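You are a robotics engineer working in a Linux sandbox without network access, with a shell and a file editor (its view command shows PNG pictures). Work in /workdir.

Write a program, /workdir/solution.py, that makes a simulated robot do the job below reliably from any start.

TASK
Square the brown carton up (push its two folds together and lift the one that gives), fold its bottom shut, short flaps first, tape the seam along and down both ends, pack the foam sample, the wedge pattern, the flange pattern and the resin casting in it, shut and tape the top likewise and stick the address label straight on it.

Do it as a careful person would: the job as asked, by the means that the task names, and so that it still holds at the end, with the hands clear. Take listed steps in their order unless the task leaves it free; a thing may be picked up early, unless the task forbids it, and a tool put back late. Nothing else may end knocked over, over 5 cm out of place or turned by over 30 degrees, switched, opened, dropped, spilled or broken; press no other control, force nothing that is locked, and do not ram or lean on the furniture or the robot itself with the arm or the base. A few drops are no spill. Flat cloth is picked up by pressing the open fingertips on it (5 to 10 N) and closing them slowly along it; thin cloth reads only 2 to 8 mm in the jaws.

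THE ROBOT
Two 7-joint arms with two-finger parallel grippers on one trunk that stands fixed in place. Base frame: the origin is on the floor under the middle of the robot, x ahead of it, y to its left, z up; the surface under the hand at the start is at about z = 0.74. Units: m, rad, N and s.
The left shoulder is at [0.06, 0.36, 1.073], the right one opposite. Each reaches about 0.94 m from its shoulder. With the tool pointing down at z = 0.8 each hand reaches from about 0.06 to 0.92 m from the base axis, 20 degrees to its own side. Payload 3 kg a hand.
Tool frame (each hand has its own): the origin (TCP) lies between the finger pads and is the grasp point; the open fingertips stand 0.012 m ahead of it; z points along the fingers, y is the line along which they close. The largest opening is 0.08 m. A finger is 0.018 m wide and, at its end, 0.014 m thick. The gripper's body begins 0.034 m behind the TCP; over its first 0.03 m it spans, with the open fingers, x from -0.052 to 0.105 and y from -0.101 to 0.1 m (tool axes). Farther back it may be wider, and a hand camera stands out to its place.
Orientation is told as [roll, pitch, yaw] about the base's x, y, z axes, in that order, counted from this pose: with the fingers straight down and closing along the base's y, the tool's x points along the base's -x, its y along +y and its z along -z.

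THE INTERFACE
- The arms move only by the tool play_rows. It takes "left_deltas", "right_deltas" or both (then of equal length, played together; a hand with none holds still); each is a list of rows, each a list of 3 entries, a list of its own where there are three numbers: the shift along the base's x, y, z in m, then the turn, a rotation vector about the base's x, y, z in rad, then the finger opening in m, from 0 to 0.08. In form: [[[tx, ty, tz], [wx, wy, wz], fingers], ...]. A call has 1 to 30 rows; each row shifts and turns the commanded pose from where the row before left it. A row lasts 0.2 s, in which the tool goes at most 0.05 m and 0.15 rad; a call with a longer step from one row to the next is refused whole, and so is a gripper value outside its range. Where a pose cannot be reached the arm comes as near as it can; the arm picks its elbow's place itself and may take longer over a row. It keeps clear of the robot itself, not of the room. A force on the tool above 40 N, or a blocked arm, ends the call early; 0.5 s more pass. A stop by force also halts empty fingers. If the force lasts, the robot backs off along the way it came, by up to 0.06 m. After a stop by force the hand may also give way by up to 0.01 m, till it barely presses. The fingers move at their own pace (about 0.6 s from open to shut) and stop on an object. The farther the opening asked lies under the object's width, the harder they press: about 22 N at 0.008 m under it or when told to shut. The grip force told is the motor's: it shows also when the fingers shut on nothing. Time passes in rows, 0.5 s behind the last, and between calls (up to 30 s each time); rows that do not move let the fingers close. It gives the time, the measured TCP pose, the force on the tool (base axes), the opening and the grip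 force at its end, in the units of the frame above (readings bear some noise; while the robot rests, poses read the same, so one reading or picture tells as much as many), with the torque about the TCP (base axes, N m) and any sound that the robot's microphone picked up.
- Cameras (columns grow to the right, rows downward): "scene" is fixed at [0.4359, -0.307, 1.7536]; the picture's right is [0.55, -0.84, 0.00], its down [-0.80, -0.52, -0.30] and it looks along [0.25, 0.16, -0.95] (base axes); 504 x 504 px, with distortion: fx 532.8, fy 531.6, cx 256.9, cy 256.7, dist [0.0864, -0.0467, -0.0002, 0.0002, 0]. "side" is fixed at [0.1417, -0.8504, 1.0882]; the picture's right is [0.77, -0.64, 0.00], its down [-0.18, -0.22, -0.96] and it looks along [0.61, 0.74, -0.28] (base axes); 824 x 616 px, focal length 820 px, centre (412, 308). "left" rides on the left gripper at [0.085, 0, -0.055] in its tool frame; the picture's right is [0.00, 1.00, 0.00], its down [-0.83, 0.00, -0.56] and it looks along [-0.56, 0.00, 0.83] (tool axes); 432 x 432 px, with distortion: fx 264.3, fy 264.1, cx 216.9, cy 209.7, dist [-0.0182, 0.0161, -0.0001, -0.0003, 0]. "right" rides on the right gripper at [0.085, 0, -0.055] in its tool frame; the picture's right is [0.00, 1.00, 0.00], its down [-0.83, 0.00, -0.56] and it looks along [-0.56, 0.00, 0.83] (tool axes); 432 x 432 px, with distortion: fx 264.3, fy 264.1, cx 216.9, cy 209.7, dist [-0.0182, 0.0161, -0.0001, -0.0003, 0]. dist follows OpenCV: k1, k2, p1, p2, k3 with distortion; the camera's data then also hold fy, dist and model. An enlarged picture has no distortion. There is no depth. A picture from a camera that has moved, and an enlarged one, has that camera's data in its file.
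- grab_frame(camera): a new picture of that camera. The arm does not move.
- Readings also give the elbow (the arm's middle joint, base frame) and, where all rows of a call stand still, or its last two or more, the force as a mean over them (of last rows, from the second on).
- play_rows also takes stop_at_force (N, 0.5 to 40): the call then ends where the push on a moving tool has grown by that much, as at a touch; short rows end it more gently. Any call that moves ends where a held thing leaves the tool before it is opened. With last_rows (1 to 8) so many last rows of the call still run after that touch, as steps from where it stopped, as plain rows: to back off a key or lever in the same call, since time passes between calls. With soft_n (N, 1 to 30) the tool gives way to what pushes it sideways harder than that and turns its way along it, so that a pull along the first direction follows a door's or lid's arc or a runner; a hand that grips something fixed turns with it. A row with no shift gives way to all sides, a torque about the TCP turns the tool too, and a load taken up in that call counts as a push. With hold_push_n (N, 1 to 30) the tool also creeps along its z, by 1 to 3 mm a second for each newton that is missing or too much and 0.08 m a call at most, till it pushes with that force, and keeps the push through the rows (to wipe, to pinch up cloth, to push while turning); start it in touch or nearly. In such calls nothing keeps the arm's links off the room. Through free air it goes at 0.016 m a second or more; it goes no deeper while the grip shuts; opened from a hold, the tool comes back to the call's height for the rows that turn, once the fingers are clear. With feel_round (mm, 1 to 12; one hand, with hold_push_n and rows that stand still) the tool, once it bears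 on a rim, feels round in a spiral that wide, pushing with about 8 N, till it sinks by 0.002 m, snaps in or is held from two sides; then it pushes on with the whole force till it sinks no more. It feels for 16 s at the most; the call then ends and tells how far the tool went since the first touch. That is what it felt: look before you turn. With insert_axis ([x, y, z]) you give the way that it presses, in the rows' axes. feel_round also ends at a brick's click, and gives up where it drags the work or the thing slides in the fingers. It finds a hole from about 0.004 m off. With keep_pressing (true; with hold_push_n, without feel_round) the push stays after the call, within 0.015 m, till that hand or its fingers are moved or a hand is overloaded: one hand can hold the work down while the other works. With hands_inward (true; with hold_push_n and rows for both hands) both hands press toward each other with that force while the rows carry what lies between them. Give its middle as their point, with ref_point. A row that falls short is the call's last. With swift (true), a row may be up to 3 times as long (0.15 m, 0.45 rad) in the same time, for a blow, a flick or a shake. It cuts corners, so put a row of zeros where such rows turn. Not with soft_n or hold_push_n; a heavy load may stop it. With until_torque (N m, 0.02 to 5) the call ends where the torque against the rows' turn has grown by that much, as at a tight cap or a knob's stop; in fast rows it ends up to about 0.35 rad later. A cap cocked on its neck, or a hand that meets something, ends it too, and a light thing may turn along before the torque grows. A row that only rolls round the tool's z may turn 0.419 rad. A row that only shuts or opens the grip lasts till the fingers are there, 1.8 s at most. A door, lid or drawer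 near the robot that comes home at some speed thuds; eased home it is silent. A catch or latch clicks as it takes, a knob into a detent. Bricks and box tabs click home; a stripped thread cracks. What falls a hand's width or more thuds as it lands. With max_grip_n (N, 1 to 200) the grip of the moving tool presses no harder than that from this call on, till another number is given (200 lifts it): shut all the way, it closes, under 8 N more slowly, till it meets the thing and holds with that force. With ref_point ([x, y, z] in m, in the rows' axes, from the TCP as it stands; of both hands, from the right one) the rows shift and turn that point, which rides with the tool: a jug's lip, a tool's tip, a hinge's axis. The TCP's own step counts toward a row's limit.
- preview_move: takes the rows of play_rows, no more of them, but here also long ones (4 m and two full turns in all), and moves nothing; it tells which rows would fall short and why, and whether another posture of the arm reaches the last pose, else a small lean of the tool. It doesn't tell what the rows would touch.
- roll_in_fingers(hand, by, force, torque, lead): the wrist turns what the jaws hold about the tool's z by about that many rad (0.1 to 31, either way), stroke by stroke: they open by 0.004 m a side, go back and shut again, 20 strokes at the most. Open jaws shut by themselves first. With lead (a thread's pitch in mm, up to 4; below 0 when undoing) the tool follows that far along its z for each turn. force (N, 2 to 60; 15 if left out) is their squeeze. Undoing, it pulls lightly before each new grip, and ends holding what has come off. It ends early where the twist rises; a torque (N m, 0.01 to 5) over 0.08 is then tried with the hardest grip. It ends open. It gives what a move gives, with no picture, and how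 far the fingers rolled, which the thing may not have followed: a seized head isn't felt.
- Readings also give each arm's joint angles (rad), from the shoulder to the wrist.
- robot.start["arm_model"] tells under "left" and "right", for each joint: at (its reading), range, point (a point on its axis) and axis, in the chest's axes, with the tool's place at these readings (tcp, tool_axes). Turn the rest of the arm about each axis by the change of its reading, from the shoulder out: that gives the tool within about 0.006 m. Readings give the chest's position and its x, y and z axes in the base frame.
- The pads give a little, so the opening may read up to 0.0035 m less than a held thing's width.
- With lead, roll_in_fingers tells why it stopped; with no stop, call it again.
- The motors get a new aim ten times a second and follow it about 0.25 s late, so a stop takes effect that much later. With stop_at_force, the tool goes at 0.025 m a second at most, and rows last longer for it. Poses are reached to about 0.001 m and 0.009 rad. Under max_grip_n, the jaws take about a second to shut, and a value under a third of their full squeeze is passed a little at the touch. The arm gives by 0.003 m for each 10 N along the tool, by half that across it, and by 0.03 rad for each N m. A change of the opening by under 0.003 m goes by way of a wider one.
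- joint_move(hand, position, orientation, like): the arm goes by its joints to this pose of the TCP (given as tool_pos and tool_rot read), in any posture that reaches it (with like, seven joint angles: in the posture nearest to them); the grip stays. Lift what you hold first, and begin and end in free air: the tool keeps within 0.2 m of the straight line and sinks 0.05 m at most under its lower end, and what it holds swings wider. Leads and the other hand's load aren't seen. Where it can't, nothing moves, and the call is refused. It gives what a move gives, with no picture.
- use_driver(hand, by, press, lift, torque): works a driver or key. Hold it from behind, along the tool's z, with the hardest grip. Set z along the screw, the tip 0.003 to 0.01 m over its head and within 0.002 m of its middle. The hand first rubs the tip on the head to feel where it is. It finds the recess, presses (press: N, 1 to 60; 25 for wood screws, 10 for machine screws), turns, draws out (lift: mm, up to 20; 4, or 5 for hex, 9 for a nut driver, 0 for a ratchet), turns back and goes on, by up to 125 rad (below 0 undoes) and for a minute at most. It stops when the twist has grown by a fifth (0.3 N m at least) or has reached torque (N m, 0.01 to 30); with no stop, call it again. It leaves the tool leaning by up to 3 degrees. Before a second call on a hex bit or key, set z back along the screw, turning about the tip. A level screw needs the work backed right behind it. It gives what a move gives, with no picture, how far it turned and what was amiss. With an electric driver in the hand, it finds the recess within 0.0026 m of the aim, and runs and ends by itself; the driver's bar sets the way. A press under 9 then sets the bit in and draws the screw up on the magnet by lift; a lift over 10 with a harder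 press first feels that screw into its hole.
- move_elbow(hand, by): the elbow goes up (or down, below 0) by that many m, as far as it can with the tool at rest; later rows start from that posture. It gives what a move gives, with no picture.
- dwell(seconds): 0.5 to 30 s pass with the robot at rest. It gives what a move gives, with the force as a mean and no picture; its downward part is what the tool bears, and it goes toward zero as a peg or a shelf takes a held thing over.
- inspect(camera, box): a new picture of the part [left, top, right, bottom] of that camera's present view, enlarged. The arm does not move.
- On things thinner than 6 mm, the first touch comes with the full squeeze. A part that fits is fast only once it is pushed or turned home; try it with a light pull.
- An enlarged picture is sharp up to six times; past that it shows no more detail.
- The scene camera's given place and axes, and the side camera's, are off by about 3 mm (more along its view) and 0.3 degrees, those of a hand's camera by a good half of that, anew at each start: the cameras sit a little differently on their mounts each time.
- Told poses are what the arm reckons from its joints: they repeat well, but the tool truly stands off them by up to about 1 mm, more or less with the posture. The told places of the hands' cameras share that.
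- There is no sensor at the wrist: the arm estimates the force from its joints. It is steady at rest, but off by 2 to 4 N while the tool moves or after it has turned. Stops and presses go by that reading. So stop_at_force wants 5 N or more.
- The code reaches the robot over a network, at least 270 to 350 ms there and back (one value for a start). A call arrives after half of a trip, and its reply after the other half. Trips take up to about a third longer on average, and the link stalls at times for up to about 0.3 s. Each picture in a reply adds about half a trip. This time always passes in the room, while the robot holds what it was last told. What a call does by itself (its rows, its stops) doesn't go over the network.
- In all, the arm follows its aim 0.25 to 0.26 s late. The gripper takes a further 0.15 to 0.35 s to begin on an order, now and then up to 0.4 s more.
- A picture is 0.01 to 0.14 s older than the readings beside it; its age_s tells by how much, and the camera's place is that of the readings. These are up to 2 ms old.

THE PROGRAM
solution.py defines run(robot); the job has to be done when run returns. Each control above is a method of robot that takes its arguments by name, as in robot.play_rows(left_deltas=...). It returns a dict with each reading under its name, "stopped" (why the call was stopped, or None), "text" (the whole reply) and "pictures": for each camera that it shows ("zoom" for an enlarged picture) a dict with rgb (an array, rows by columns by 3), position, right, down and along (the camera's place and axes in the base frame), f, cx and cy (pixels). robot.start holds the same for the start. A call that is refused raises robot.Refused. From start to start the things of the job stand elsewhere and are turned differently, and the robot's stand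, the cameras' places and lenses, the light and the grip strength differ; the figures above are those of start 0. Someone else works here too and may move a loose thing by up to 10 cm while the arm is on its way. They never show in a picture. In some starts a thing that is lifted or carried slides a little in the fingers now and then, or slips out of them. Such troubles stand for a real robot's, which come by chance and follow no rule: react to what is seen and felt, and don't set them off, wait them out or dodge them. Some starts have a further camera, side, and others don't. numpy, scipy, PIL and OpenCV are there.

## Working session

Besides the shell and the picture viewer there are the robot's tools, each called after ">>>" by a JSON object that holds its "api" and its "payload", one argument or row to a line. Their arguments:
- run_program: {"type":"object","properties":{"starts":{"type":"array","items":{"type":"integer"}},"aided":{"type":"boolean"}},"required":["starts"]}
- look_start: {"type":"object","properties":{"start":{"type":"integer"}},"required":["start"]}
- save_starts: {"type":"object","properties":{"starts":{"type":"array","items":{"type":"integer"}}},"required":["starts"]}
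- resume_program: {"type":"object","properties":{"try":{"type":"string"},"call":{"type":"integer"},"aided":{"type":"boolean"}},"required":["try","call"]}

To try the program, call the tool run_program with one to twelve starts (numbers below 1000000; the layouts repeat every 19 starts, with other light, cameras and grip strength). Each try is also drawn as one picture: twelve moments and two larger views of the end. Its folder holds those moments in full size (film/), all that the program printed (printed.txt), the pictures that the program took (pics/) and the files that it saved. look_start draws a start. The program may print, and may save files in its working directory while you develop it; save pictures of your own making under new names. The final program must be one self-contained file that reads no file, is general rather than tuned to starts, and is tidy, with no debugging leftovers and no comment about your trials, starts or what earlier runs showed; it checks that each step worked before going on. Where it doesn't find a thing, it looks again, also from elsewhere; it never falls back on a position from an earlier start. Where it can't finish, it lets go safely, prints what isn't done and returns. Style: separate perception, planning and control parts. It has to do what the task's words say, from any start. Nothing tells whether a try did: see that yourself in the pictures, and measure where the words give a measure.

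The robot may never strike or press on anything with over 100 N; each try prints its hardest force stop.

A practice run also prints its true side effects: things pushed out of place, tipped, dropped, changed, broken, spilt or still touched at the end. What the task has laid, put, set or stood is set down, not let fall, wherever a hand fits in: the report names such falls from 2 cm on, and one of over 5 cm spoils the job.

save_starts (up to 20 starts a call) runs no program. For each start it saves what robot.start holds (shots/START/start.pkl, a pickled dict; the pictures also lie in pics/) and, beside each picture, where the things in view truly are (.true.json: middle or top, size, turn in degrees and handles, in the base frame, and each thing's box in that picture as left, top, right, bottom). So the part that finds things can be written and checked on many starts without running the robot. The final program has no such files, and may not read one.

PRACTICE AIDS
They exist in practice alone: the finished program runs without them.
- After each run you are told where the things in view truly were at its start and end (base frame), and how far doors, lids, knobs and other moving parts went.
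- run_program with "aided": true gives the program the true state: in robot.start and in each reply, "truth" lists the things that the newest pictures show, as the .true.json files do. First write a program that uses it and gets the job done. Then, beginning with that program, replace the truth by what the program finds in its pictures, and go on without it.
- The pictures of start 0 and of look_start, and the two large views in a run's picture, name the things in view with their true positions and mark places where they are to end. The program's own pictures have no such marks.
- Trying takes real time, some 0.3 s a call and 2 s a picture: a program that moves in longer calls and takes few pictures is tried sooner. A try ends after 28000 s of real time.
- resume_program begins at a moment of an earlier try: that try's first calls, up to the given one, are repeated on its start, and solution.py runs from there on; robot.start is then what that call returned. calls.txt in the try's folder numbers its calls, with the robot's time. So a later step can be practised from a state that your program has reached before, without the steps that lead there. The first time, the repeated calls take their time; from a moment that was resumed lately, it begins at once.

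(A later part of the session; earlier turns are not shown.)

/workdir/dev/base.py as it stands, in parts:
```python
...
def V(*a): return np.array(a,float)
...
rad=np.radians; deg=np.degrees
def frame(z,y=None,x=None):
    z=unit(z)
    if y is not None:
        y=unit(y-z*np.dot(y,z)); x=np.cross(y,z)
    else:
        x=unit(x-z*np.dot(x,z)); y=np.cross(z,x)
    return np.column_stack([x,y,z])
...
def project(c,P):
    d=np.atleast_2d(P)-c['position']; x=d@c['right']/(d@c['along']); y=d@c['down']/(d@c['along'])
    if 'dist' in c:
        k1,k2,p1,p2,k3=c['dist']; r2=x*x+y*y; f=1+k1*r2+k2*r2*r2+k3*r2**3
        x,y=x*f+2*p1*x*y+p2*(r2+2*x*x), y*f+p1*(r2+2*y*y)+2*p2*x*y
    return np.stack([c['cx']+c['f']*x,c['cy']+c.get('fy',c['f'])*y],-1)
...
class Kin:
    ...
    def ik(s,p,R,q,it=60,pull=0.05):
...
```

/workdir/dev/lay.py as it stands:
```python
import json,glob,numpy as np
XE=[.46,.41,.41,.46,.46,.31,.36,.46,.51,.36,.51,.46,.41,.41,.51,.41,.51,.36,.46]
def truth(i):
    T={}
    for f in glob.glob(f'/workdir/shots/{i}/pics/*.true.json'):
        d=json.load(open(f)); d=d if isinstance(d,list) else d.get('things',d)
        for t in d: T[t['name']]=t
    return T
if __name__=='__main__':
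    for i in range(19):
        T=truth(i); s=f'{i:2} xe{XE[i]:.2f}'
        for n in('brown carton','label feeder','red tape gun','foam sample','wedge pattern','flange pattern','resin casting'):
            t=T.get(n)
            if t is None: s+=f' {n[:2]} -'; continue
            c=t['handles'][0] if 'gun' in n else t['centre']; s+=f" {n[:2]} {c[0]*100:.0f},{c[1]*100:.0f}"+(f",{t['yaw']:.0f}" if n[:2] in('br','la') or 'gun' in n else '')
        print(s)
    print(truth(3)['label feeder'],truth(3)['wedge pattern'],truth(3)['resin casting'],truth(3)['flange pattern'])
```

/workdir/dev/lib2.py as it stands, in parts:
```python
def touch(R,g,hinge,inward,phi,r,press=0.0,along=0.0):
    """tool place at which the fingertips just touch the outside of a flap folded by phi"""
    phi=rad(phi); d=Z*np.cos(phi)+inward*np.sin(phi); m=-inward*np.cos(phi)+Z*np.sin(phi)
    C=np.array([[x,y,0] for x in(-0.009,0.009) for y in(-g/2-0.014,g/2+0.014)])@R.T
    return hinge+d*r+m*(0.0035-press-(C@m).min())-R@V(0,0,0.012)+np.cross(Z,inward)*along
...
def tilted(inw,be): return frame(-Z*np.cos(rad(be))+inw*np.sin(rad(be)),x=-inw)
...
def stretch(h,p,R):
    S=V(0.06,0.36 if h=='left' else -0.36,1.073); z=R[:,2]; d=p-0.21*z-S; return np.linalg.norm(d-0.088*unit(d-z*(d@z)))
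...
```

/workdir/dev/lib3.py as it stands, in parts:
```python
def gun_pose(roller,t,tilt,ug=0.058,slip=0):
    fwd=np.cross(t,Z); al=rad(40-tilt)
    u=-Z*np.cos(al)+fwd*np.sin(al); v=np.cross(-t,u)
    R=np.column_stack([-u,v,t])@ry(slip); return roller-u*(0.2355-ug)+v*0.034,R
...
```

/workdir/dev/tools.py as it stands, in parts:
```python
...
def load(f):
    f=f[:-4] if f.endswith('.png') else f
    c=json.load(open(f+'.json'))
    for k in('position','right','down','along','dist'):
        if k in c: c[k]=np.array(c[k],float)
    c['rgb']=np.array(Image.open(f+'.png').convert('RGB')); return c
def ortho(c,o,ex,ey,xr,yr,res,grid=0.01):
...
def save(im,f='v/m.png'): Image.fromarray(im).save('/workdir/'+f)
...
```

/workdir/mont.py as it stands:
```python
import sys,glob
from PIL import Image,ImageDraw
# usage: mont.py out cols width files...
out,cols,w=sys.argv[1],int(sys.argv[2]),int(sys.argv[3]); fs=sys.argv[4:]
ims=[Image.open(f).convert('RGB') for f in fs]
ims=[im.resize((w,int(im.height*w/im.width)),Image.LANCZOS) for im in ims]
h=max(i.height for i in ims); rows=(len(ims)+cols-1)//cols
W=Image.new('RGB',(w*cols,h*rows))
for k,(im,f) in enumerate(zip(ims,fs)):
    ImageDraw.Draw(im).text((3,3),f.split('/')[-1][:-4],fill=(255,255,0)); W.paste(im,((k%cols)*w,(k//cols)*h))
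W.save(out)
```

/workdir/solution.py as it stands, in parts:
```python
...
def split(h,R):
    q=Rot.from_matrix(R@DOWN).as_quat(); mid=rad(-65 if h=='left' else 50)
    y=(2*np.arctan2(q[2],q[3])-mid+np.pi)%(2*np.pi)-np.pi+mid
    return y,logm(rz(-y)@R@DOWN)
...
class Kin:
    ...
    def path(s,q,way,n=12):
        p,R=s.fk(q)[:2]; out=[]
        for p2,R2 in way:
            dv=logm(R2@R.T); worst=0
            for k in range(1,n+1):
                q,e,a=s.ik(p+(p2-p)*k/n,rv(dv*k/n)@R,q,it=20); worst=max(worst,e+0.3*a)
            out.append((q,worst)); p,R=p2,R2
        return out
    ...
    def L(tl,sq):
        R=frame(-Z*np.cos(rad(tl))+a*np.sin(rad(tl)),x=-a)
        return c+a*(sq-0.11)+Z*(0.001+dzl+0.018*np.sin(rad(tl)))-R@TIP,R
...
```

View /workdir/v/m.png

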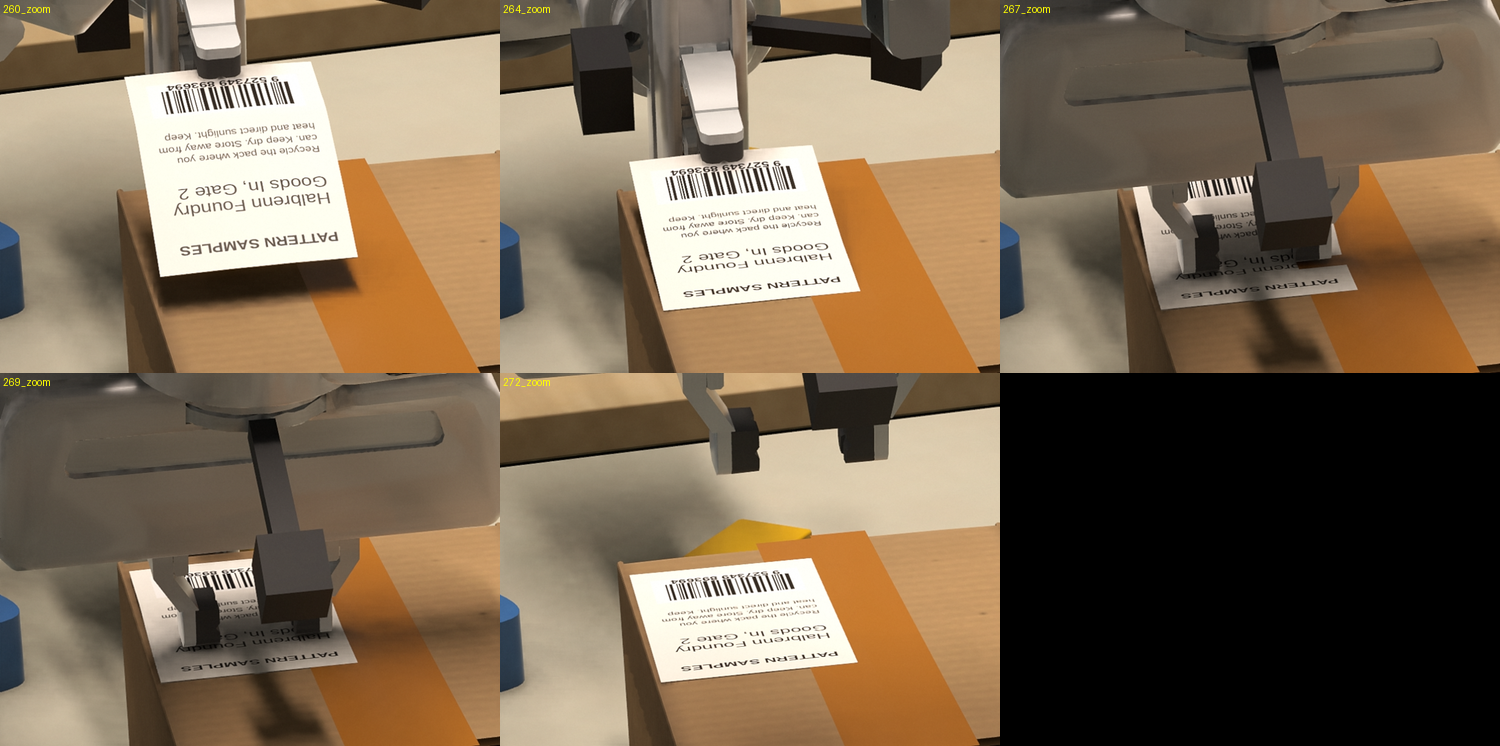

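```bash
cd /workdir
python3 dev/lay.py
```

```text
 0 xe0.46 br 70,-27,-73 la 80,-3,-73 re - fo 54,3 we 66,6 fl 53,19 re 61,-9
 1 xe0.41 br - la 78,14,-90 re - fo 45,15 we 50,3 fl 53,29 re 63,11
 2 xe0.41 br 57,-27,-74 la - re - fo 58,-9 we 53,15 fl 62,6 re 47,-1
 3 xe0.46 br 65,-22,-90 la - re - fo 76,-7 we 61,12 fl 59,-1 re 49,9
 4 xe0.46 br 64,-19,-88 la - re - fo 60,2 we 62,22 fl 52,4 re 61,12
 5 xe0.31 br 48,-35,-88 la - re - fo 45,-9 we 42,8 fl 55,13 re 59,-5
 6 xe0.36 br 55,-25,-64 la - re - fo 52,17 we 50,2 fl 46,-7 re 40,2
 7 xe0.46 br 70,-18,-89 la 86,4,-108 re - fo 58,17 we 76,19 fl 61,-1 re 64,8
 8 xe0.51 br 74,-18,-102 la - re - fo 74,28 we 74,-0 fl 64,9 re 74,11
 9 xe0.36 br 62,-26,-110 la 73,4,-90 re - fo 60,5 we 68,18 fl 51,6 re 40,10
10 xe0.51 br 69,-22,-98 la - re - fo 82,-7 we 66,23 fl 79,6 re 63,-2
11 xe0.46 br 61,-25,-24 la - re - fo 69,-8 we 72,10 fl 59,-5 re 56,7
12 xe0.41 br 56,-32,26 la 80,6,-62 re - fo 66,-0 we 48,17 fl 59,13 re 46,4
13 xe0.41 br 69,-29,-70 la - re - fo 55,-9 we 64,12 fl 47,2 re 57,3
14 xe0.51 br 70,-22,-90 la - re - fo 70,4 we 57,-7 fl 82,-7 re 66,17
15 xe0.41 br 59,-27,-74 la 80,9,-99 re - fo 63,8 we 47,4 fl 76,-10 re 56,-1
16 xe0.51 br 69,-27,-101 la 90,9,-65 re - fo 66,-0 we 54,7 fl 73,21 re 57,-8
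17 xe0.36 br - la 75,3,-74 re - fo 49,18 we 46,2 fl 65,16 re 54,-1
18 xe0.46 br 72,-18,-87 la 83,14,-90 re - fo 49,20 we 60,23 fl 72,4 re 72,29Traceback (most recent call last):
  File "/workdir/dev/lay.py", line 17, in <module>
    print(truth(3)['label feeder'],truth(3)['wedge pattern'],truth(3)['resin casting'],truth(3)['flange pattern'])
          ~~~~~~~~^^^^^^^^^^^^^^^^
KeyError: 'label feeder'
```

View /workdir/v/scenes0.png

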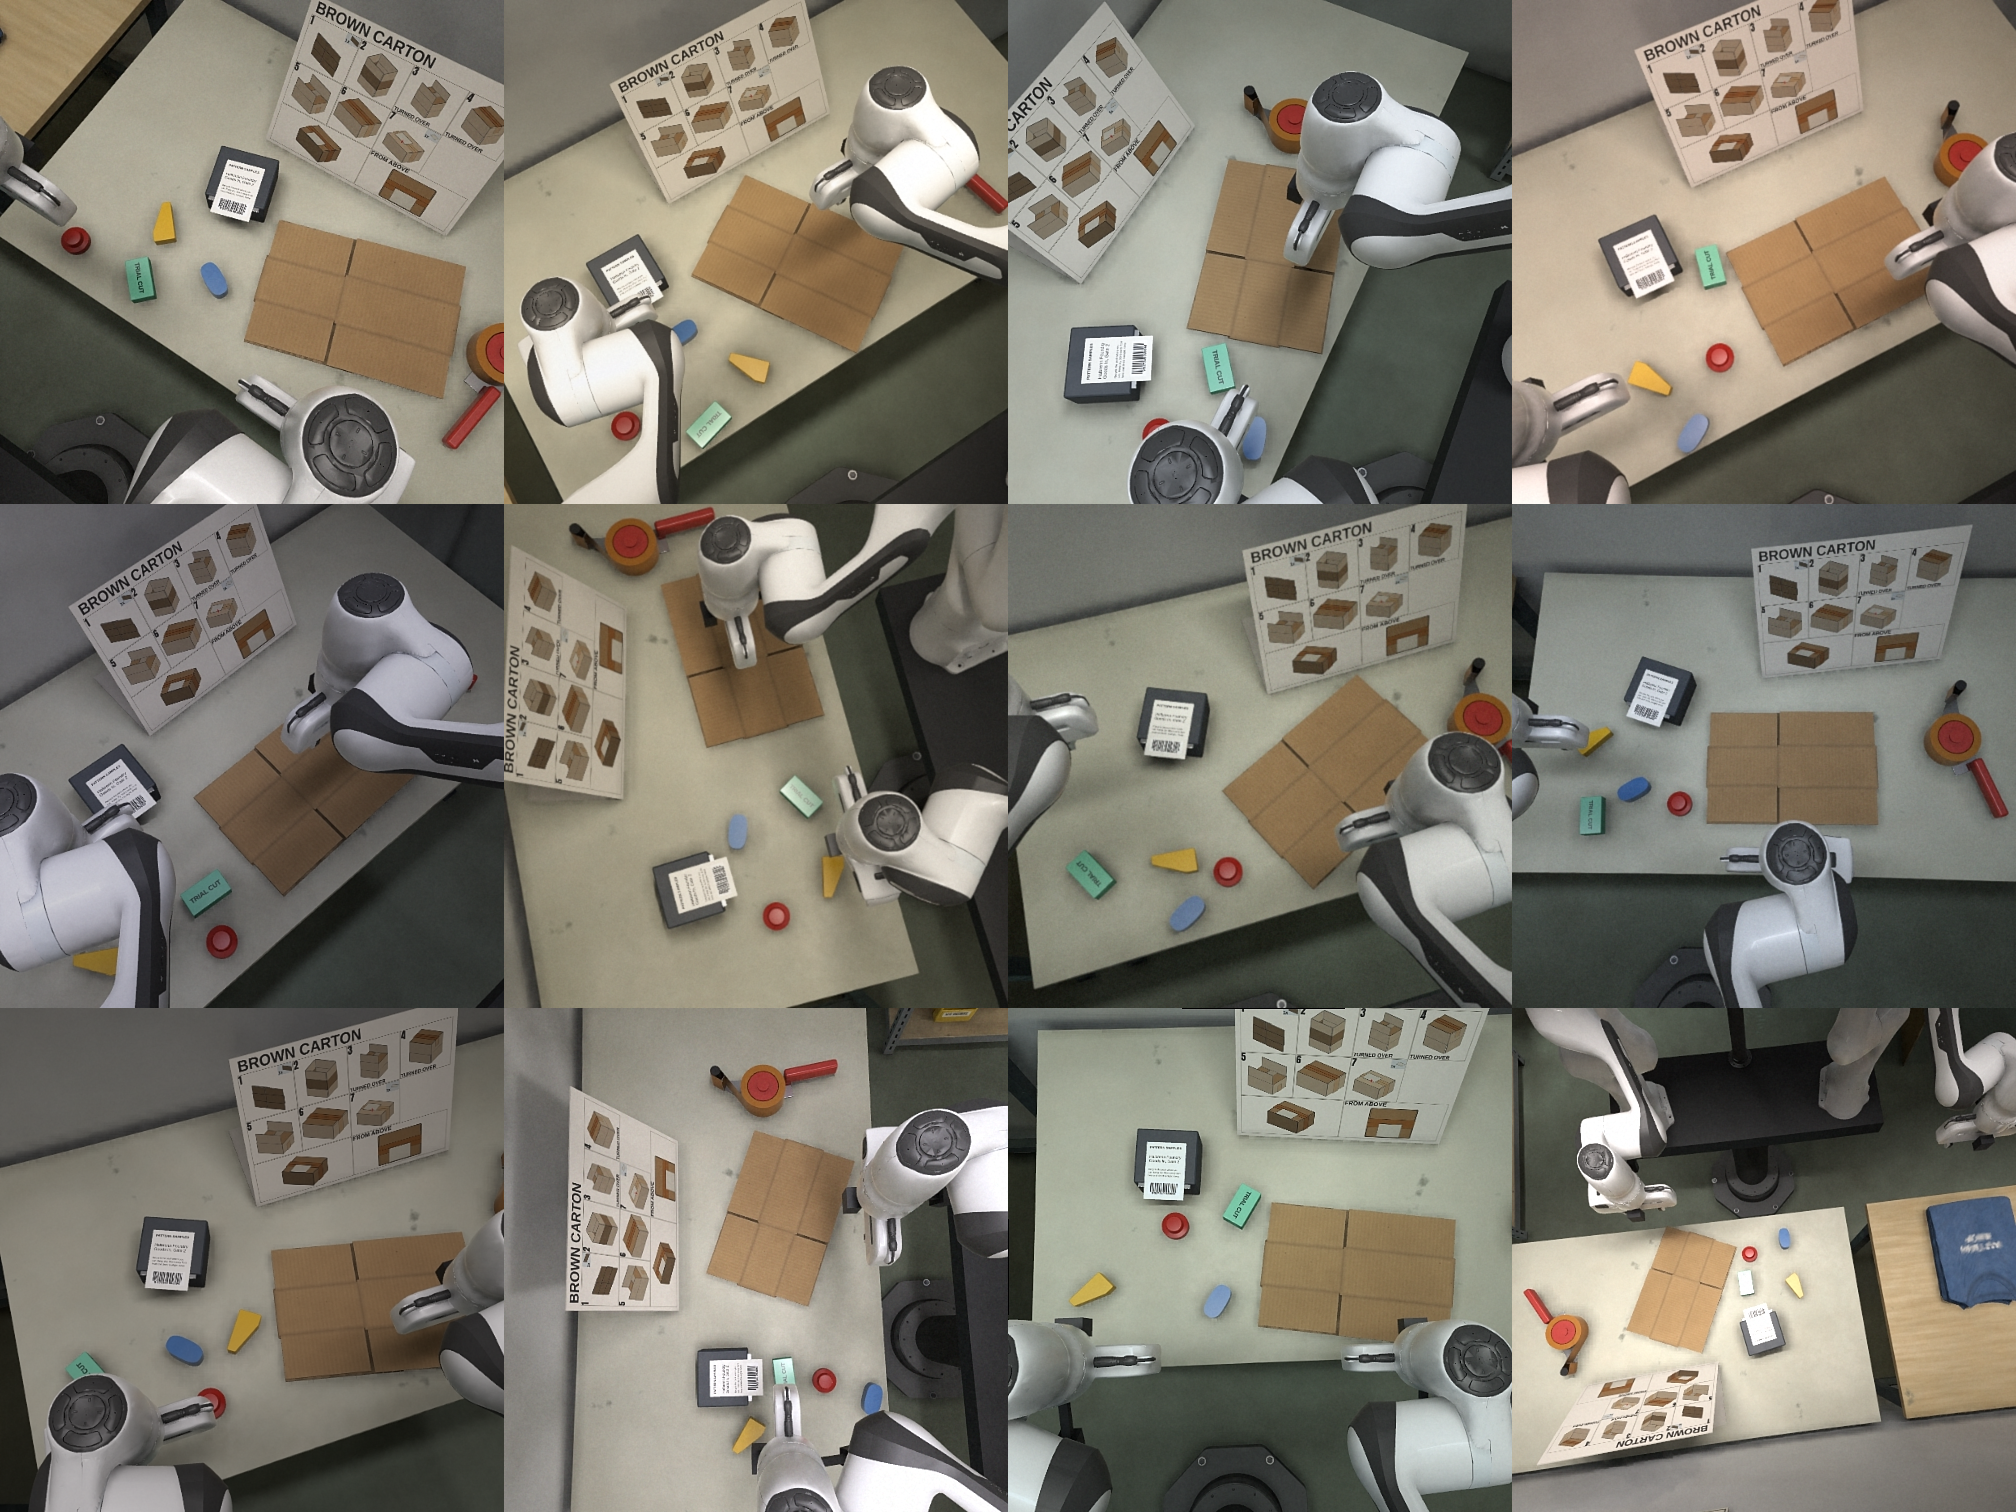

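```bash
cd /workdir; python3 - <<'E'
import sys; sys.path.insert(0,'dev')
from lay import *
for i in range(19):
    T=truth(i); L=T.get('address label'); G=T.get('red tape gun'); C=T.get('brown carton') or T.get('brown carton inside')
    print(i,XE[i],'L',L and (L['centre'][:2],L['yaw']),'G',G and (G['centre'][:2],G['yaw'],G.get('handles')), [k for k in T if 'carton' not in k and k.split()[-1] not in('sample','pattern','casting','label','gun','feeder')])
T=truth(0)
for n in('label feeder','wedge pattern','resin casting','flange pattern','foam sample','brown carton','brown carton left wall','brown carton back wall','brown carton left bottom flap','brown carton back bottom flap','brown carton right bottom flap','brown carton front bottom flap'): print({k:v for k,v in T[n].items() if k not in('box','handles')})
E
for r in 012 019 029 037; do echo == $r; sed -n '/^def main/,$p' runs/${r}_start3/solution.py | cut -c1-250; done
```

```text
0 0.46 L ([0.777, -0.039], -73.0) G None []
1 0.41 L ([0.755, 0.14], -90.0) G None []
2 0.41 L ([0.729, -0.019], -61.0) G None []
3 0.46 L ([0.805, 0.04], -90.0) G None []
4 0.46 L ([0.832, 0.027], -90.0) G None []
5 0.31 L ([0.675, 0.038], -87.0) G None []
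6 0.36 L ([0.739, -0.031], -112.0) G None []
7 0.46 L ([0.832, 0.046], -108.0) G None []
8 0.51 L ([0.894, 0.089], -112.0) G None []
9 0.36 L ([0.705, 0.04], -90.0) G None []
10 0.51 L ([0.885, 0.073], -94.0) G None []
11 0.46 L ([0.836, -0.044], -80.0) G None []
12 0.41 L ([0.777, 0.043], -62.0) G None []
13 0.41 L ([0.763, -0.005], -127.0) G None []
14 0.51 L ([0.855, 0.04], -90.0) G None []
15 0.41 L ([0.771, 0.097], -99.0) G None []
16 0.51 L ([0.873, 0.079], -65.0) G None []
17 0.36 L ([0.723, 0.022], -74.0) G None []
18 0.46 L ([0.805, 0.14], -90.0) G None []
{'name': 'label feeder', 'centre': [0.802, -0.031, 0.777], 'size': [0.12, 0.118, 0.075], 'yaw': -73.0, 'tilt': 0, 'foot_top_z': [0.74, 0.815]}
{'name': 'wedge pattern', 'centre': [0.657, 0.064, 0.753], 'size': [0.08, 0.042, 0.026], 'yaw': 43.0, 'tilt': 0, 'foot_top_z': [0.74, 0.766]}
{'name': 'resin casting', 'centre': [0.614, -0.091, 0.757], 'size': [0.068, 0.036, 0.034], 'yaw': -116.0, 'tilt': 0, 'foot_top_z': [0.74, 0.774]}
{'name': 'flange pattern', 'centre': [0.534, 0.188, 0.755], 'size': [0.054, 0.054, 0.03], 'yaw': -4.0, 'tilt': 0, 'foot_top_z': [0.74, 0.77]}
{'name': 'foam sample', 'centre': [0.538, 0.03, 0.755], 'size': [0.08, 0.045, 0.03], 'yaw': -135.0, 'tilt': 0, 'foot_top_z': [0.74, 0.77]}
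{'name': 'brown carton', 'centre': [0.703, -0.266, 0.742], 'size': [0.22, 0.096, 0.004], 'yaw': -73.0, 'tilt': 0, 'foot_top_z': [0.74, 0.743]}
{'name': 'brown carton left wall', 'centre': [0.694, -0.237, 0.748], 'moves': 'turns', 'axis': [-0.96, -0.29, 0.0], 'pivot': [0.718, -0.313, 0.749], 'now': 2.0, 'shut_open': [90.0, 0.0]}
{'name': 'brown carton back wall', 'centre': [0.75, -0.419, 0.751], 'moves': 'turns', 'axis': [-0.96, -0.29, 0.0], 'pivot': [0.782, -0.524, 0.749], 'now': 178.0, 'shut_open': [90.0, 0.0]}
{'name': 'brown carton left bottom flap', 'centre': [0.613, -0.262, 0.748], 'moves': 'turns', 'axis': [0.29, -0.96, 0.03], 'pivot': [0.652, -0.25, 0.748], 'now': 0.0, 'shut_open': [90.0, 0.0]}
{'name': 'brown carton back bottom flap', 'centre': [0.665, -0.445, 0.751], 'moves': 'turns', 'axis': [0.29, -0.96, 0.0], 'pivot': [0.704, -0.433, 0.751], 'now': 0.0, 'shut_open': [90.0, 0.0]}
{'name': 'brown carton right bottom flap', 'centre': [0.677, -0.472, 0.745], 'moves': 'turns', 'axis': [-0.29, 0.96, -0.03], 'pivot': [0.716, -0.46, 0.745], 'now': -0.0, 'shut_open': [90.0, 0.0]}
{'name': 'brown carton front bottom flap', 'centre': [0.618, -0.292, 0.742], 'moves': 'turns', 'axis': [-0.29, 0.96, 0.0], 'pivot': [0.657, -0.28, 0.742], 'now': 0.0, 'shut_open': [90.0, 0.0]}
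== 012
def main(b,n):
    move_item(b,'flange pattern',(0.56,0.24)); drag(b,(0.60,-0.24),rad(-90))
    square(b,132,0 if n==3 else 12); c,a,w,up=box_frame(b); log_(c,a,w,up); c[2]=0.8235
    side(b,c,0.3); b.showq=True
    quarter(b,c,a,0.129,0.0835,to=V(0.58,-0.20,0),off=(0,0.01)); log_(box_frame(b))
    side(b,box_frame(b)[0],0.3)
== 019
def main(b,n):
    b.pic('scene'); c,a,w=stand(b); b.showq=True
    long_flaps(b,c,a,w); side(b,c+Z*0.05,0.2)
== 029
def main(b,n):
    b.pic('scene'); c,a,w=stand(b); b.showq=True
    b.go(left=[(V(0.5,0.2,1.1),DOWN)])
    E=c+a*0.1135; E[2]=c[2]+0.0515
    put_gun(b,V(0.662,-0.679,0.769),rad(10),E+a*0.06+Z*0.0,w); b.state('gun')
    b.go(right=[(V(0.55,-0.5,1.0),DOWN)]); b.pic('scene'); c,a,w=stand(b)
    turn(b,c,a,0.129,0.0835,V(0.56,-0.21,0),(0,0.015),55,-90); side(b,c,0.35)
    c,_,ww,up=box_frame(b); log_(c,_,ww,up); a=unit(np.cross(up,Z)); log_(a); w=np.cross(Z,a); c[2]=0.8235
    turn(b,c,a,0.0835,0.0515,V(0.58,-0.17,0),(0.012,0.02),58,-90); side(b,c,0.35); log_(box_frame(b))
== 037
def main(b,n):
    home(b,'right'); home(b,'left'); b.pic('scene'); c,a,w=stand(b); b.showq=True
    short_flaps(b,c,a,w,120,60,0.055); b.pic('scene'); c,a,w=stand(b)
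    long_flaps(b,c,a,w,-34,-31); b.go(left=[(V(0.6,0.1,1.05),rz(rad(-100))@DOWN)]); b.pic('scene'); c,a,w=stand(b)
    E=tape(b,c,a,w)
    put_gun(b,V(0.662,-0.679,0.769),rad(10),E+a*0.06+Z*0.04,w); b.state('gun'); side(b,c,0.2)
    p,R=look_pose(c+Z*0.03,rad(-120),rad(35),0.4); b.mv('left',p,R,soft=True); b.pic('left')
```

```bash
cd /workdir; python3 mont.py v/m.png 4 400 runs/024_start3/pics/057_right.png shots/11/pics/*left.png shots/11/pics/*right.png shots/4/pics/*left.png shots/4/pics/*right.png shots/7/pics/*left.png shots/7/pics/*right.png shots/5/pics/*left.png; ls shots/11/pics; cat runs/024_start3/pics/057_right.json; cat runs/042_start3/pics/260_zoom.json
```

```text
000_left.json
000_left.png
000_left.true.json
000_right.json
000_right.png
000_right.true.json
000_scene.json
000_scene.png
000_scene.true.json
000_side.json
000_side.png
000_side.true.json
{"position": [0.4933, -0.3236, 1.1359], "right": [-0.1729, -0.9841, -0.0393], "down": [-0.5467, 0.1291, -0.8273], "along": [0.8192, -0.1215, -0.5603], "f": 264.3, "cx": 216.9, "cy": 209.7, "fy": 264.1, "dist": [-0.0182, 0.0161, -0.0001, -0.0003, 0], "model": "radial", "age_s": 0.044}{"position": [0.2777, -1.2748, 1.3185], "right": [0.9299, -0.3678, 0.0], "down": [-0.1374, -0.3473, -0.9276], "along": [0.3412, 0.8626, -0.3735], "f": 5110.5, "cx": 1076.3, "cy": 338.2, "age_s": 0.041}
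```

View /workdir/v/m.png

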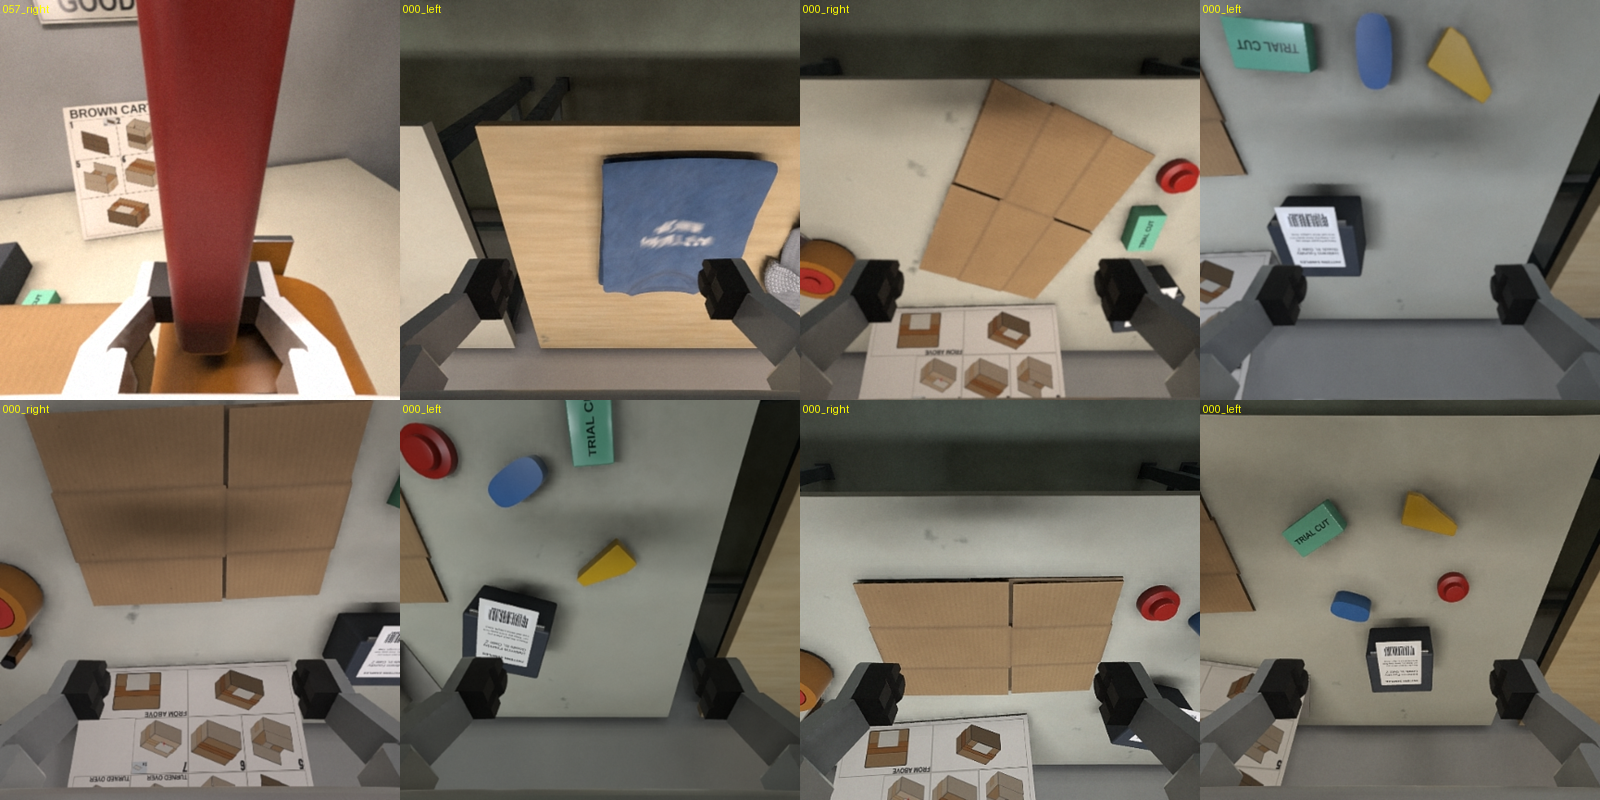

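```bash
cd /workdir; cat > /tmp/s2.py <<'E'
import sys; sys.path.insert(0,'/workdir/dev')
from tools import *
for i in(1,2,3): exec(open(f'/workdir/dev/lib{i}.py').read())
import copy
K={}
for h in KIN:
    K[h]=copy.deepcopy(KIN[h]); K[h].lo=K[h].lo+0.05; K[h].hi=K[h].hi-0.05
def ok(h,p,R,q):
    q,e,a=K[h].ik(p,R,q,it=50,pull=0.02); return e<0.002 and a<0.01
print('max tilt first wall / last wall ok / near flap ok / left lean for flared far flap')
for ya in(-95,-100,-105,-110):
  print('yaw',ya)
  for yc in(-0.10,-0.13,-0.16,-0.19,-0.22):
    s=f' {yc}:'
    for xc in(0.50,0.53,0.56,0.59,0.62,0.65):
        a=V(np.cos(rad(ya)),np.sin(rad(ya)),0); w=np.cross(Z,a); c=V(xc,yc,0.79); E=c+Z*0.0515+a*0.1135; F=E-a*0.227
        mt=0
        for t in(80,70,60,50,40):
            if all(ok('right',*gun_pose(E+a*0.025+Z*z,w,t),[-0.4,0.2,0.5,2.9,-2.7,1.6,0.6]) for z in(-0.03,0.05)): mt=t;break
        l=ok('right',*gun_pose(F-a*0.03-Z*0.04,w,-36),[-1.7,-0.9,2.4,1.7,-1.7,0.9,-1.7])
        R=tilted(w,58); n=ok('right',touch(R,0.04,c-w*0.08+Z*0.048,w,-34,0.062,-0.04),R,[-0.3,0,0,2.6,0,1.5,-0.3])
        for k in np.arange(0,1,0.05):
            R=frame(-Z+a*0.05+w*k,x=w); d=Z*np.cos(rad(-31))-w*np.sin(rad(-31))
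            if stretch('left',c+w*0.0955+Z*0.088+d*0.08+R[:,2]*0.02-R@V(-0.009,0,0.012),R)<0.708: break
        s+=f"  {mt:2d}{'L' if l else '-'}{'N' if n else '-'}{k:.2f}"
    print(s)
E
time python3 /tmp/s2.py
```

```text
max tilt first wall / last wall ok / near flap ok / left lean for flared far flap
yaw -95
 -0.1:  80L-0.00  50L-0.00  50L-0.05  40L-0.20  50L-0.35  40L-0.55
 -0.13:  40L-0.00  40L-0.00  40L-0.15  40L-0.30  40L-0.50   0L-0.75
 -0.16:   0L-0.00   0L-0.10   0L-0.25   0L-0.45   0L-0.70   0L-0.95
 -0.19:   0L-0.10   0L-0.25   0L-0.40   0L-0.65   0L-0.95   0L-0.95
 -0.22:   0LN0.25   0L-0.40   0L-0.65   0L-0.95   0L-0.95   0L-0.95
yaw -100
 -0.1:  70LN0.00  80L-0.00  80LN0.10  80L-0.20  80L-0.35  80L-0.60
 -0.13:  60L-0.00  80L-0.05  60L-0.20  60L-0.35  60L-0.50  50L-0.80
 -0.16:  50L-0.05  50L-0.15  50L-0.30  40L-0.50  40L-0.75  40L-0.95
 -0.19:  40L-0.15  40L-0.30   0L-0.45   0L-0.70   0L-0.95   0L-0.95
 -0.22:   0L-0.30   0L-0.45   0L-0.70   0L-0.95   0L-0.95   0L-0.95
yaw -105
 -0.1:  70L-0.00  80L-0.00  80L-0.10  80LN0.25  80L-0.40  80L-0.60
 -0.13:  60LN0.00  80L-0.10  80L-0.20  80L-0.35  80L-0.55  80L-0.85
 -0.16:  50LN0.05  70LN0.20  80L-0.35  80L-0.50  70L-0.75  70L-0.95
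 -0.19:  40L-0.20  50L-0.35  50L-0.50  50L-0.75  50L-0.95  50L-0.95
 -0.22:   0L-0.35  40L-0.50  40L-0.75  40L-0.95  40L-0.95  40L-0.95
yaw -110
 -0.1:  70LN0.00  80LN0.00  80LN0.15  80L-0.25  80L-0.40  80--0.65
 -0.13:  60LN0.00  80LN0.10  80LN0.25  80LN0.40  80L-0.55  80L-0.90
 -0.16:  50LN0.10  70L-0.25  80L-0.35  80L-0.55  80L-0.80  80L-0.95
 -0.19:  40LN0.25  60L-0.35  80L-0.55  80L-0.80  80L-0.95  80L-0.95
 -0.22:  40L-0.35  50LN0.55  80L-0.80  60L-0.95  60L-0.95  60L-0.95
real	0m7.442s
user	0m7.408s
sys	0m0.118s
```

```bash
cd /workdir; grep -h -i -E "short by|approached|leant|left the|slid" runs/*/log.txt | cut -c1-260 | sed -E 's/[0-9.]+/N/g' | sort | uniq -c | sort -rn | head -6; grep -h -i -E "short by|approached" runs/*/log.txt | head -3 | cut -c1-300; cat > /tmp/s3.py <<'E'
import sys,glob; sys.path.insert(0,'/workdir/dev')
from tools import *
from lay import XE,truth
ims=[]
for i in(5,6,9,17,2,13,12,8):
    c=load(f'/workdir/shots/{i}/pics/000_scene'); im=ortho(c,V(XE[i],0,0.74),V(0,-1,0),V(1,0,0),(-0.5,0.8),(-0.05,0.75),0.0026,0.1)
    cv2.putText(im,str(i),(5,300),0,0.8,(255,0,0),2); ims.append(im)
save(np.vstack([np.hstack(ims[k:k+4]) for k in(0,4)]))
E
python3 /tmp/s3.py
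```

```text
     10    > right hand out of reach, approached as far as the arm can: row N (row N: joint N at its end (N is at the shoulder); short by N m and N rad)
      8    > left hand out of reach, approached as far as the arm can: row N (row N: the arm is stretched; short by N m and N rad)
      3    > the left wrist leant on something, up to N N
      2    > the left forearm leant on something, up to N N
      2    > left hand out of reach, approached as far as the arm can: row N (row N: the arm would meet the other arm; short by N m and N rad)
      1    > right hand out of reach, approached as far as the arm can: row N (row N: the arm would meet the other arm; short by N m and N rad)
   > left hand out of reach, approached as far as the arm can: row 7 (row 7: the arm is stretched; short by 0.004 m and 0.017 rad)
   > left hand out of reach, approached as far as the arm can: row 10 (row 10: the arm is stretched; short by 0.019 m and 0.017 rad)
   > left hand out of reach, approached as far as the arm can: row 1 (row 1: the arm is stretched; short by 0.023 m and 0.0 rad)
```

View /workdir/v/m.png

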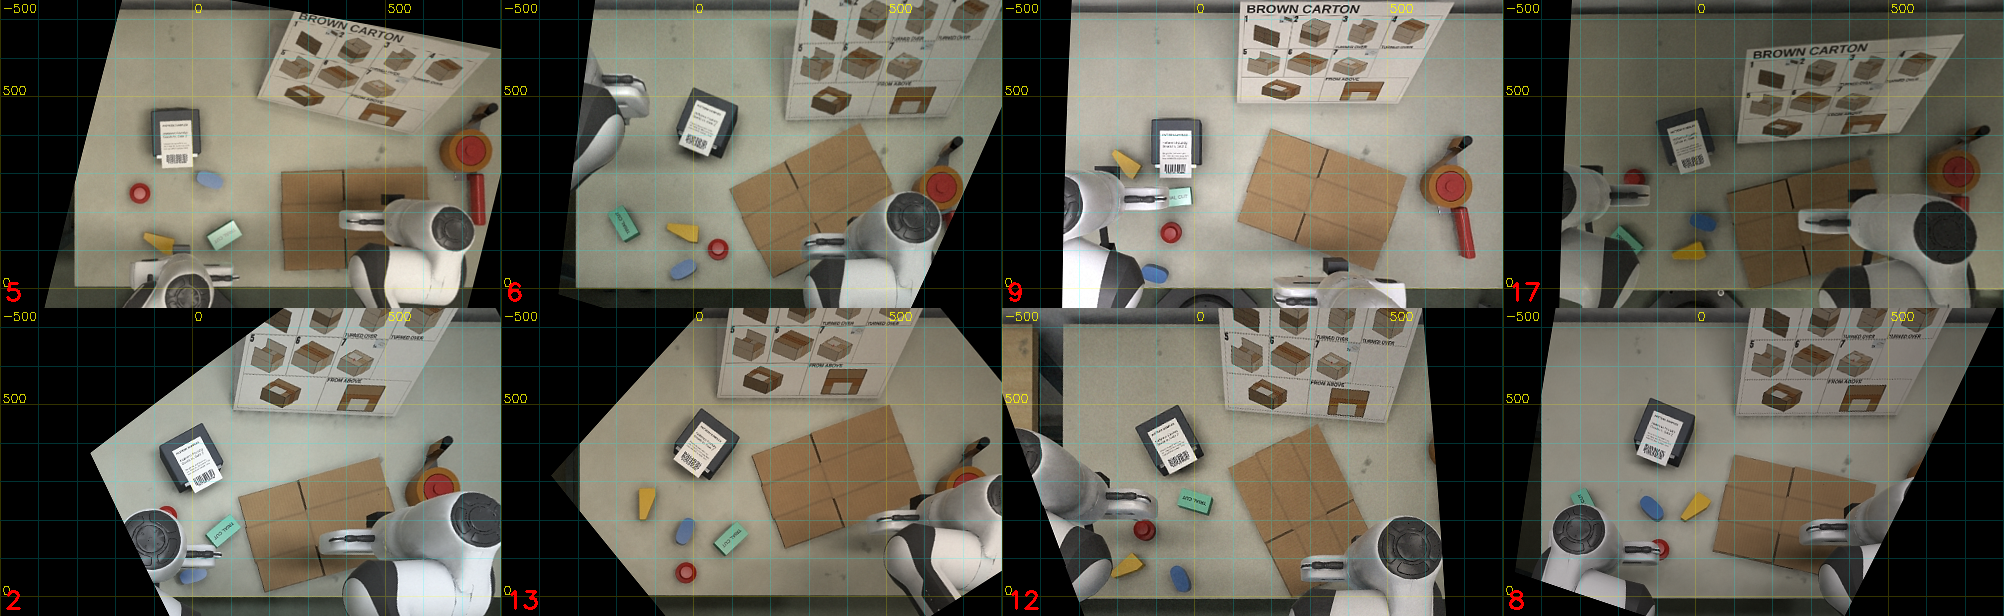

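```bash
cd /workdir; cat > /tmp/s4.py <<'E'
import sys,glob; sys.path.insert(0,'/workdir/dev')
from tools import *
from lay import XE,truth
ims=[]
for name,z in(('wedge pattern',0.766),('resin casting',0.774),('flange pattern',0.757),('address label',0.815)):
    best=[]
    for i in range(19):
        T=truth(i)
        if name not in T: continue
        t=T[name]; P=V(*t['centre'])
        for cam in('left','right'):
            c=load(f'/workdir/shots/{i}/pics/000_{cam}'); u,v=project(c,P)[0]; d=P-c['position']
            if 50<u<380 and 40<v<240 and d@c['along']>0: best.append((np.linalg.norm(d[:2])/abs(d[2]),i,cam))
    for _,i,cam in sorted(best)[:2]:
        t=truth(i)[name]; y=rad(t['yaw']); e=V(np.cos(y),np.sin(y),0); r=0.06 if 'label' not in name else 0.11
        im=ortho(load(f'/workdir/shots/{i}/pics/000_{cam}'),V(*t['centre'][:2],z),e,np.cross(Z,e),(-r,r),(-r,r),r/200,0.01); ims.append(im[:398,:398])
save(np.vstack([np.hstack(ims[k::2]) for k in(0,1)]))
E
python3 /tmp/s4.py
```

```text
(no output)
```

View /workdir/v/m.png

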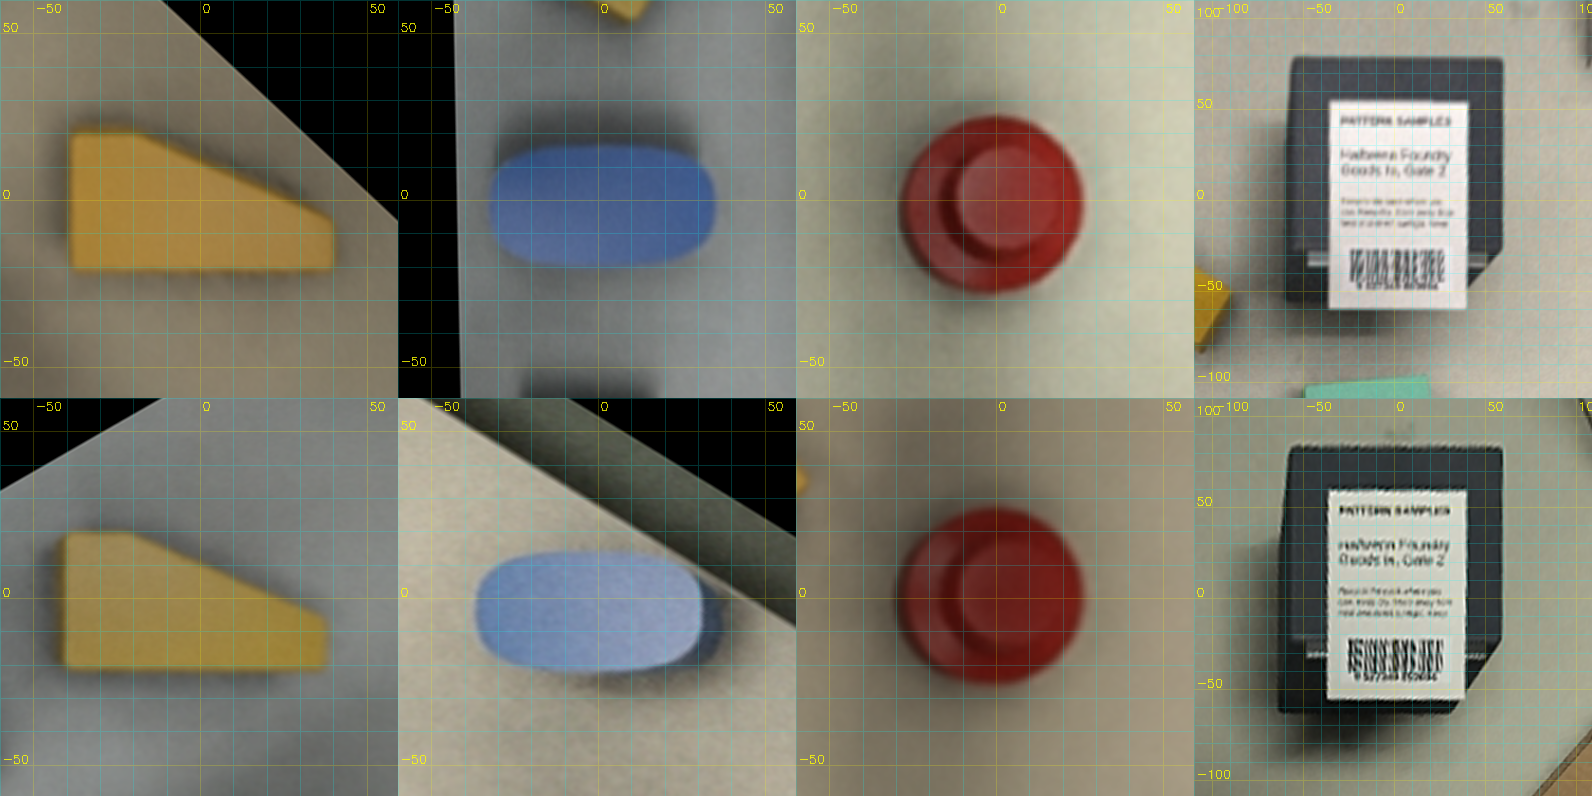

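```bash
cd /workdir; cat > /tmp/s5.py <<'E'
import sys,glob; sys.path.insert(0,'/workdir/dev')
from tools import *
from lay import XE,truth
S={}
def samp(c,P):
    uv=project(c,P); ok=(uv[:,0]>3)&(uv[:,0]<428)&(uv[:,1]>3)&(uv[:,1]<255)&((P-c['position'])@c['along']>0); uv=uv[ok].astype(int)
    return cv2.GaussianBlur(c['rgb'],(0,0),0.8)[uv[:,1],uv[:,0]].astype(float)
def ch(rgb,wh):
    l=np.log((rgb/wh*150+6)); a=l[...,0]-(l[...,1]+l[...,2])/2; b=(l[...,1]-l[...,2])*0.866
    return np.stack([deg(np.arctan2(b,a)),np.hypot(a,b),(rgb/wh).mean(-1)],-1)
g=np.random.default_rng(0)
for i in range(19):
    T=truth(i)
    for cam in('left','right'):
        c=load(f'/workdir/shots/{i}/pics/000_{cam}')
        t=samp(c,np.c_[g.uniform(XE[i]+.02,XE[i]+.4,3000),g.uniform(-.6,.28,3000),np.full(3000,.74)])
        if len(t)<300: continue
        k=np.log(t[:,0]/t[:,2]+1e-3); t=t[t.sum(1)>np.percentile(t.sum(1),30)]; k=np.log(t[:,0]/t[:,2]); t=t[(k<np.percentile(k,10)+0.2)]
        wh=np.median(t,0); S.setdefault('white',[]).append(wh); S.setdefault('table',[]).append(np.percentile(ch(t,wh),90,axis=0))
        for n,z,r in(('wedge pattern',.766,.006),('resin casting',.774,.01),('flange pattern',.77,.008),('foam sample',.77,.016),('brown carton',.75,.04),('address label',.815,.03)):
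            if n in T:
                p=samp(c,V(*T[n]['centre'][:2],z)+g.uniform(-r,r,(50,3))*[1,1,0])
                if len(p)>30: S.setdefault(n,[]).append(np.median(ch(p,wh),0))
        if 'address label' in T:
            L=T['address label']; y=rad(L['yaw']+90); p=samp(c,V(*L['centre'])+V(np.cos(y),np.sin(y),0)*.07+g.uniform(-.005,.005,(50,3))*[1,1,0])
            if len(p)>30: S.setdefault('feeder',[]).append(np.median(ch(p,wh),0))
        p=samp(c,np.c_[g.uniform(XE[i]-.1,XE[i]-.05,300),g.uniform(-.6,.28,300),np.full(300,.74)])
        if len(p)>30: S.setdefault('floor',[]).append(np.median(ch(p,wh),0))
np.set_printoptions(precision=2)
for n,v in S.items(): v=np.array(v); print(n,len(v),v.min(0),np.median(v,0),v.max(0))
for f,pts in(('runs/037_start3/pics/230_left',{'table':(300,120),'top':(235,195),'tape':(200,210),'wall':(150,172),'tail':(188,136),'roll':(345,262),'handle':(305,280)}),('runs/038_start3/pics/259_left',{'table':(280,130),'top':(290,250),'tape':(240,262),'wall':(270,195),'tail':(225,200)})):
    c=load(f); im=cv2.GaussianBlur(c['rgb'],(0,0),1).astype(float); wh=im[pts['table'][1],pts['table'][0]]
    print({k:ch(im[v[1],v[0]],wh) for k,v in pts.items()})
E
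python3 /tmp/s5.py
```

```text
white 36 [77. 76. 64.] [164.5 160.5 144.5] [204. 200. 176.]
table 36 [12.84  0.01  1.04] [100.95   0.02   1.11] [161.61   0.07   1.37]
wedge pattern 13 [44.72  0.56  0.61] [51.78  1.37  0.74] [54.81  2.03  0.84]
resin casting 15 [-151.64    0.37    0.59] [-149.43    0.85    0.64] [-136.38    0.93    0.83]
flange pattern 16 [-10.3    0.41   0.36] [3.35 1.21 0.48] [4.22 1.37 0.76]
foam sample 17 [170.34   0.34   0.61] [172.57   0.44   0.9 ] [174.3    0.47   1.07]
brown carton 18 [29.7   0.34  0.51] [32.34  0.36  0.74] [34.44  0.4   0.91]
floor 11 [104.54   0.06   0.29] [144.33   0.06   0.43] [159.31   0.07   0.48]
address label 6 [-137.71    0.07    1.3 ] [-118.57    0.08    1.35] [-112.82    0.13    1.46]
feeder 2 [-140.9     0.18    0.39] [-137.13    0.2     0.42] [-133.37    0.22    0.44]
{'table': array([0., 0., 1.]), 'top': array([33.59,  0.38,  0.73]), 'tape': array([41.34,  1.1 ,  0.59]), 'wall': array([35.5 ,  0.47,  0.35]), 'tail': array([34.79,  0.72,  0.32]), 'roll': array([36.01,  0.81,  0.39]), 'handle': array([5.1 , 0.89, 0.25])}
{'table': array([0., 0., 1.]), 'top': array([32.18,  0.32,  0.83]), 'tape': array([39.91,  1.  ,  0.57]), 'wall': array([34.38,  0.42,  0.36]), 'tail': array([33.66,  0.68,  0.37])}
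```

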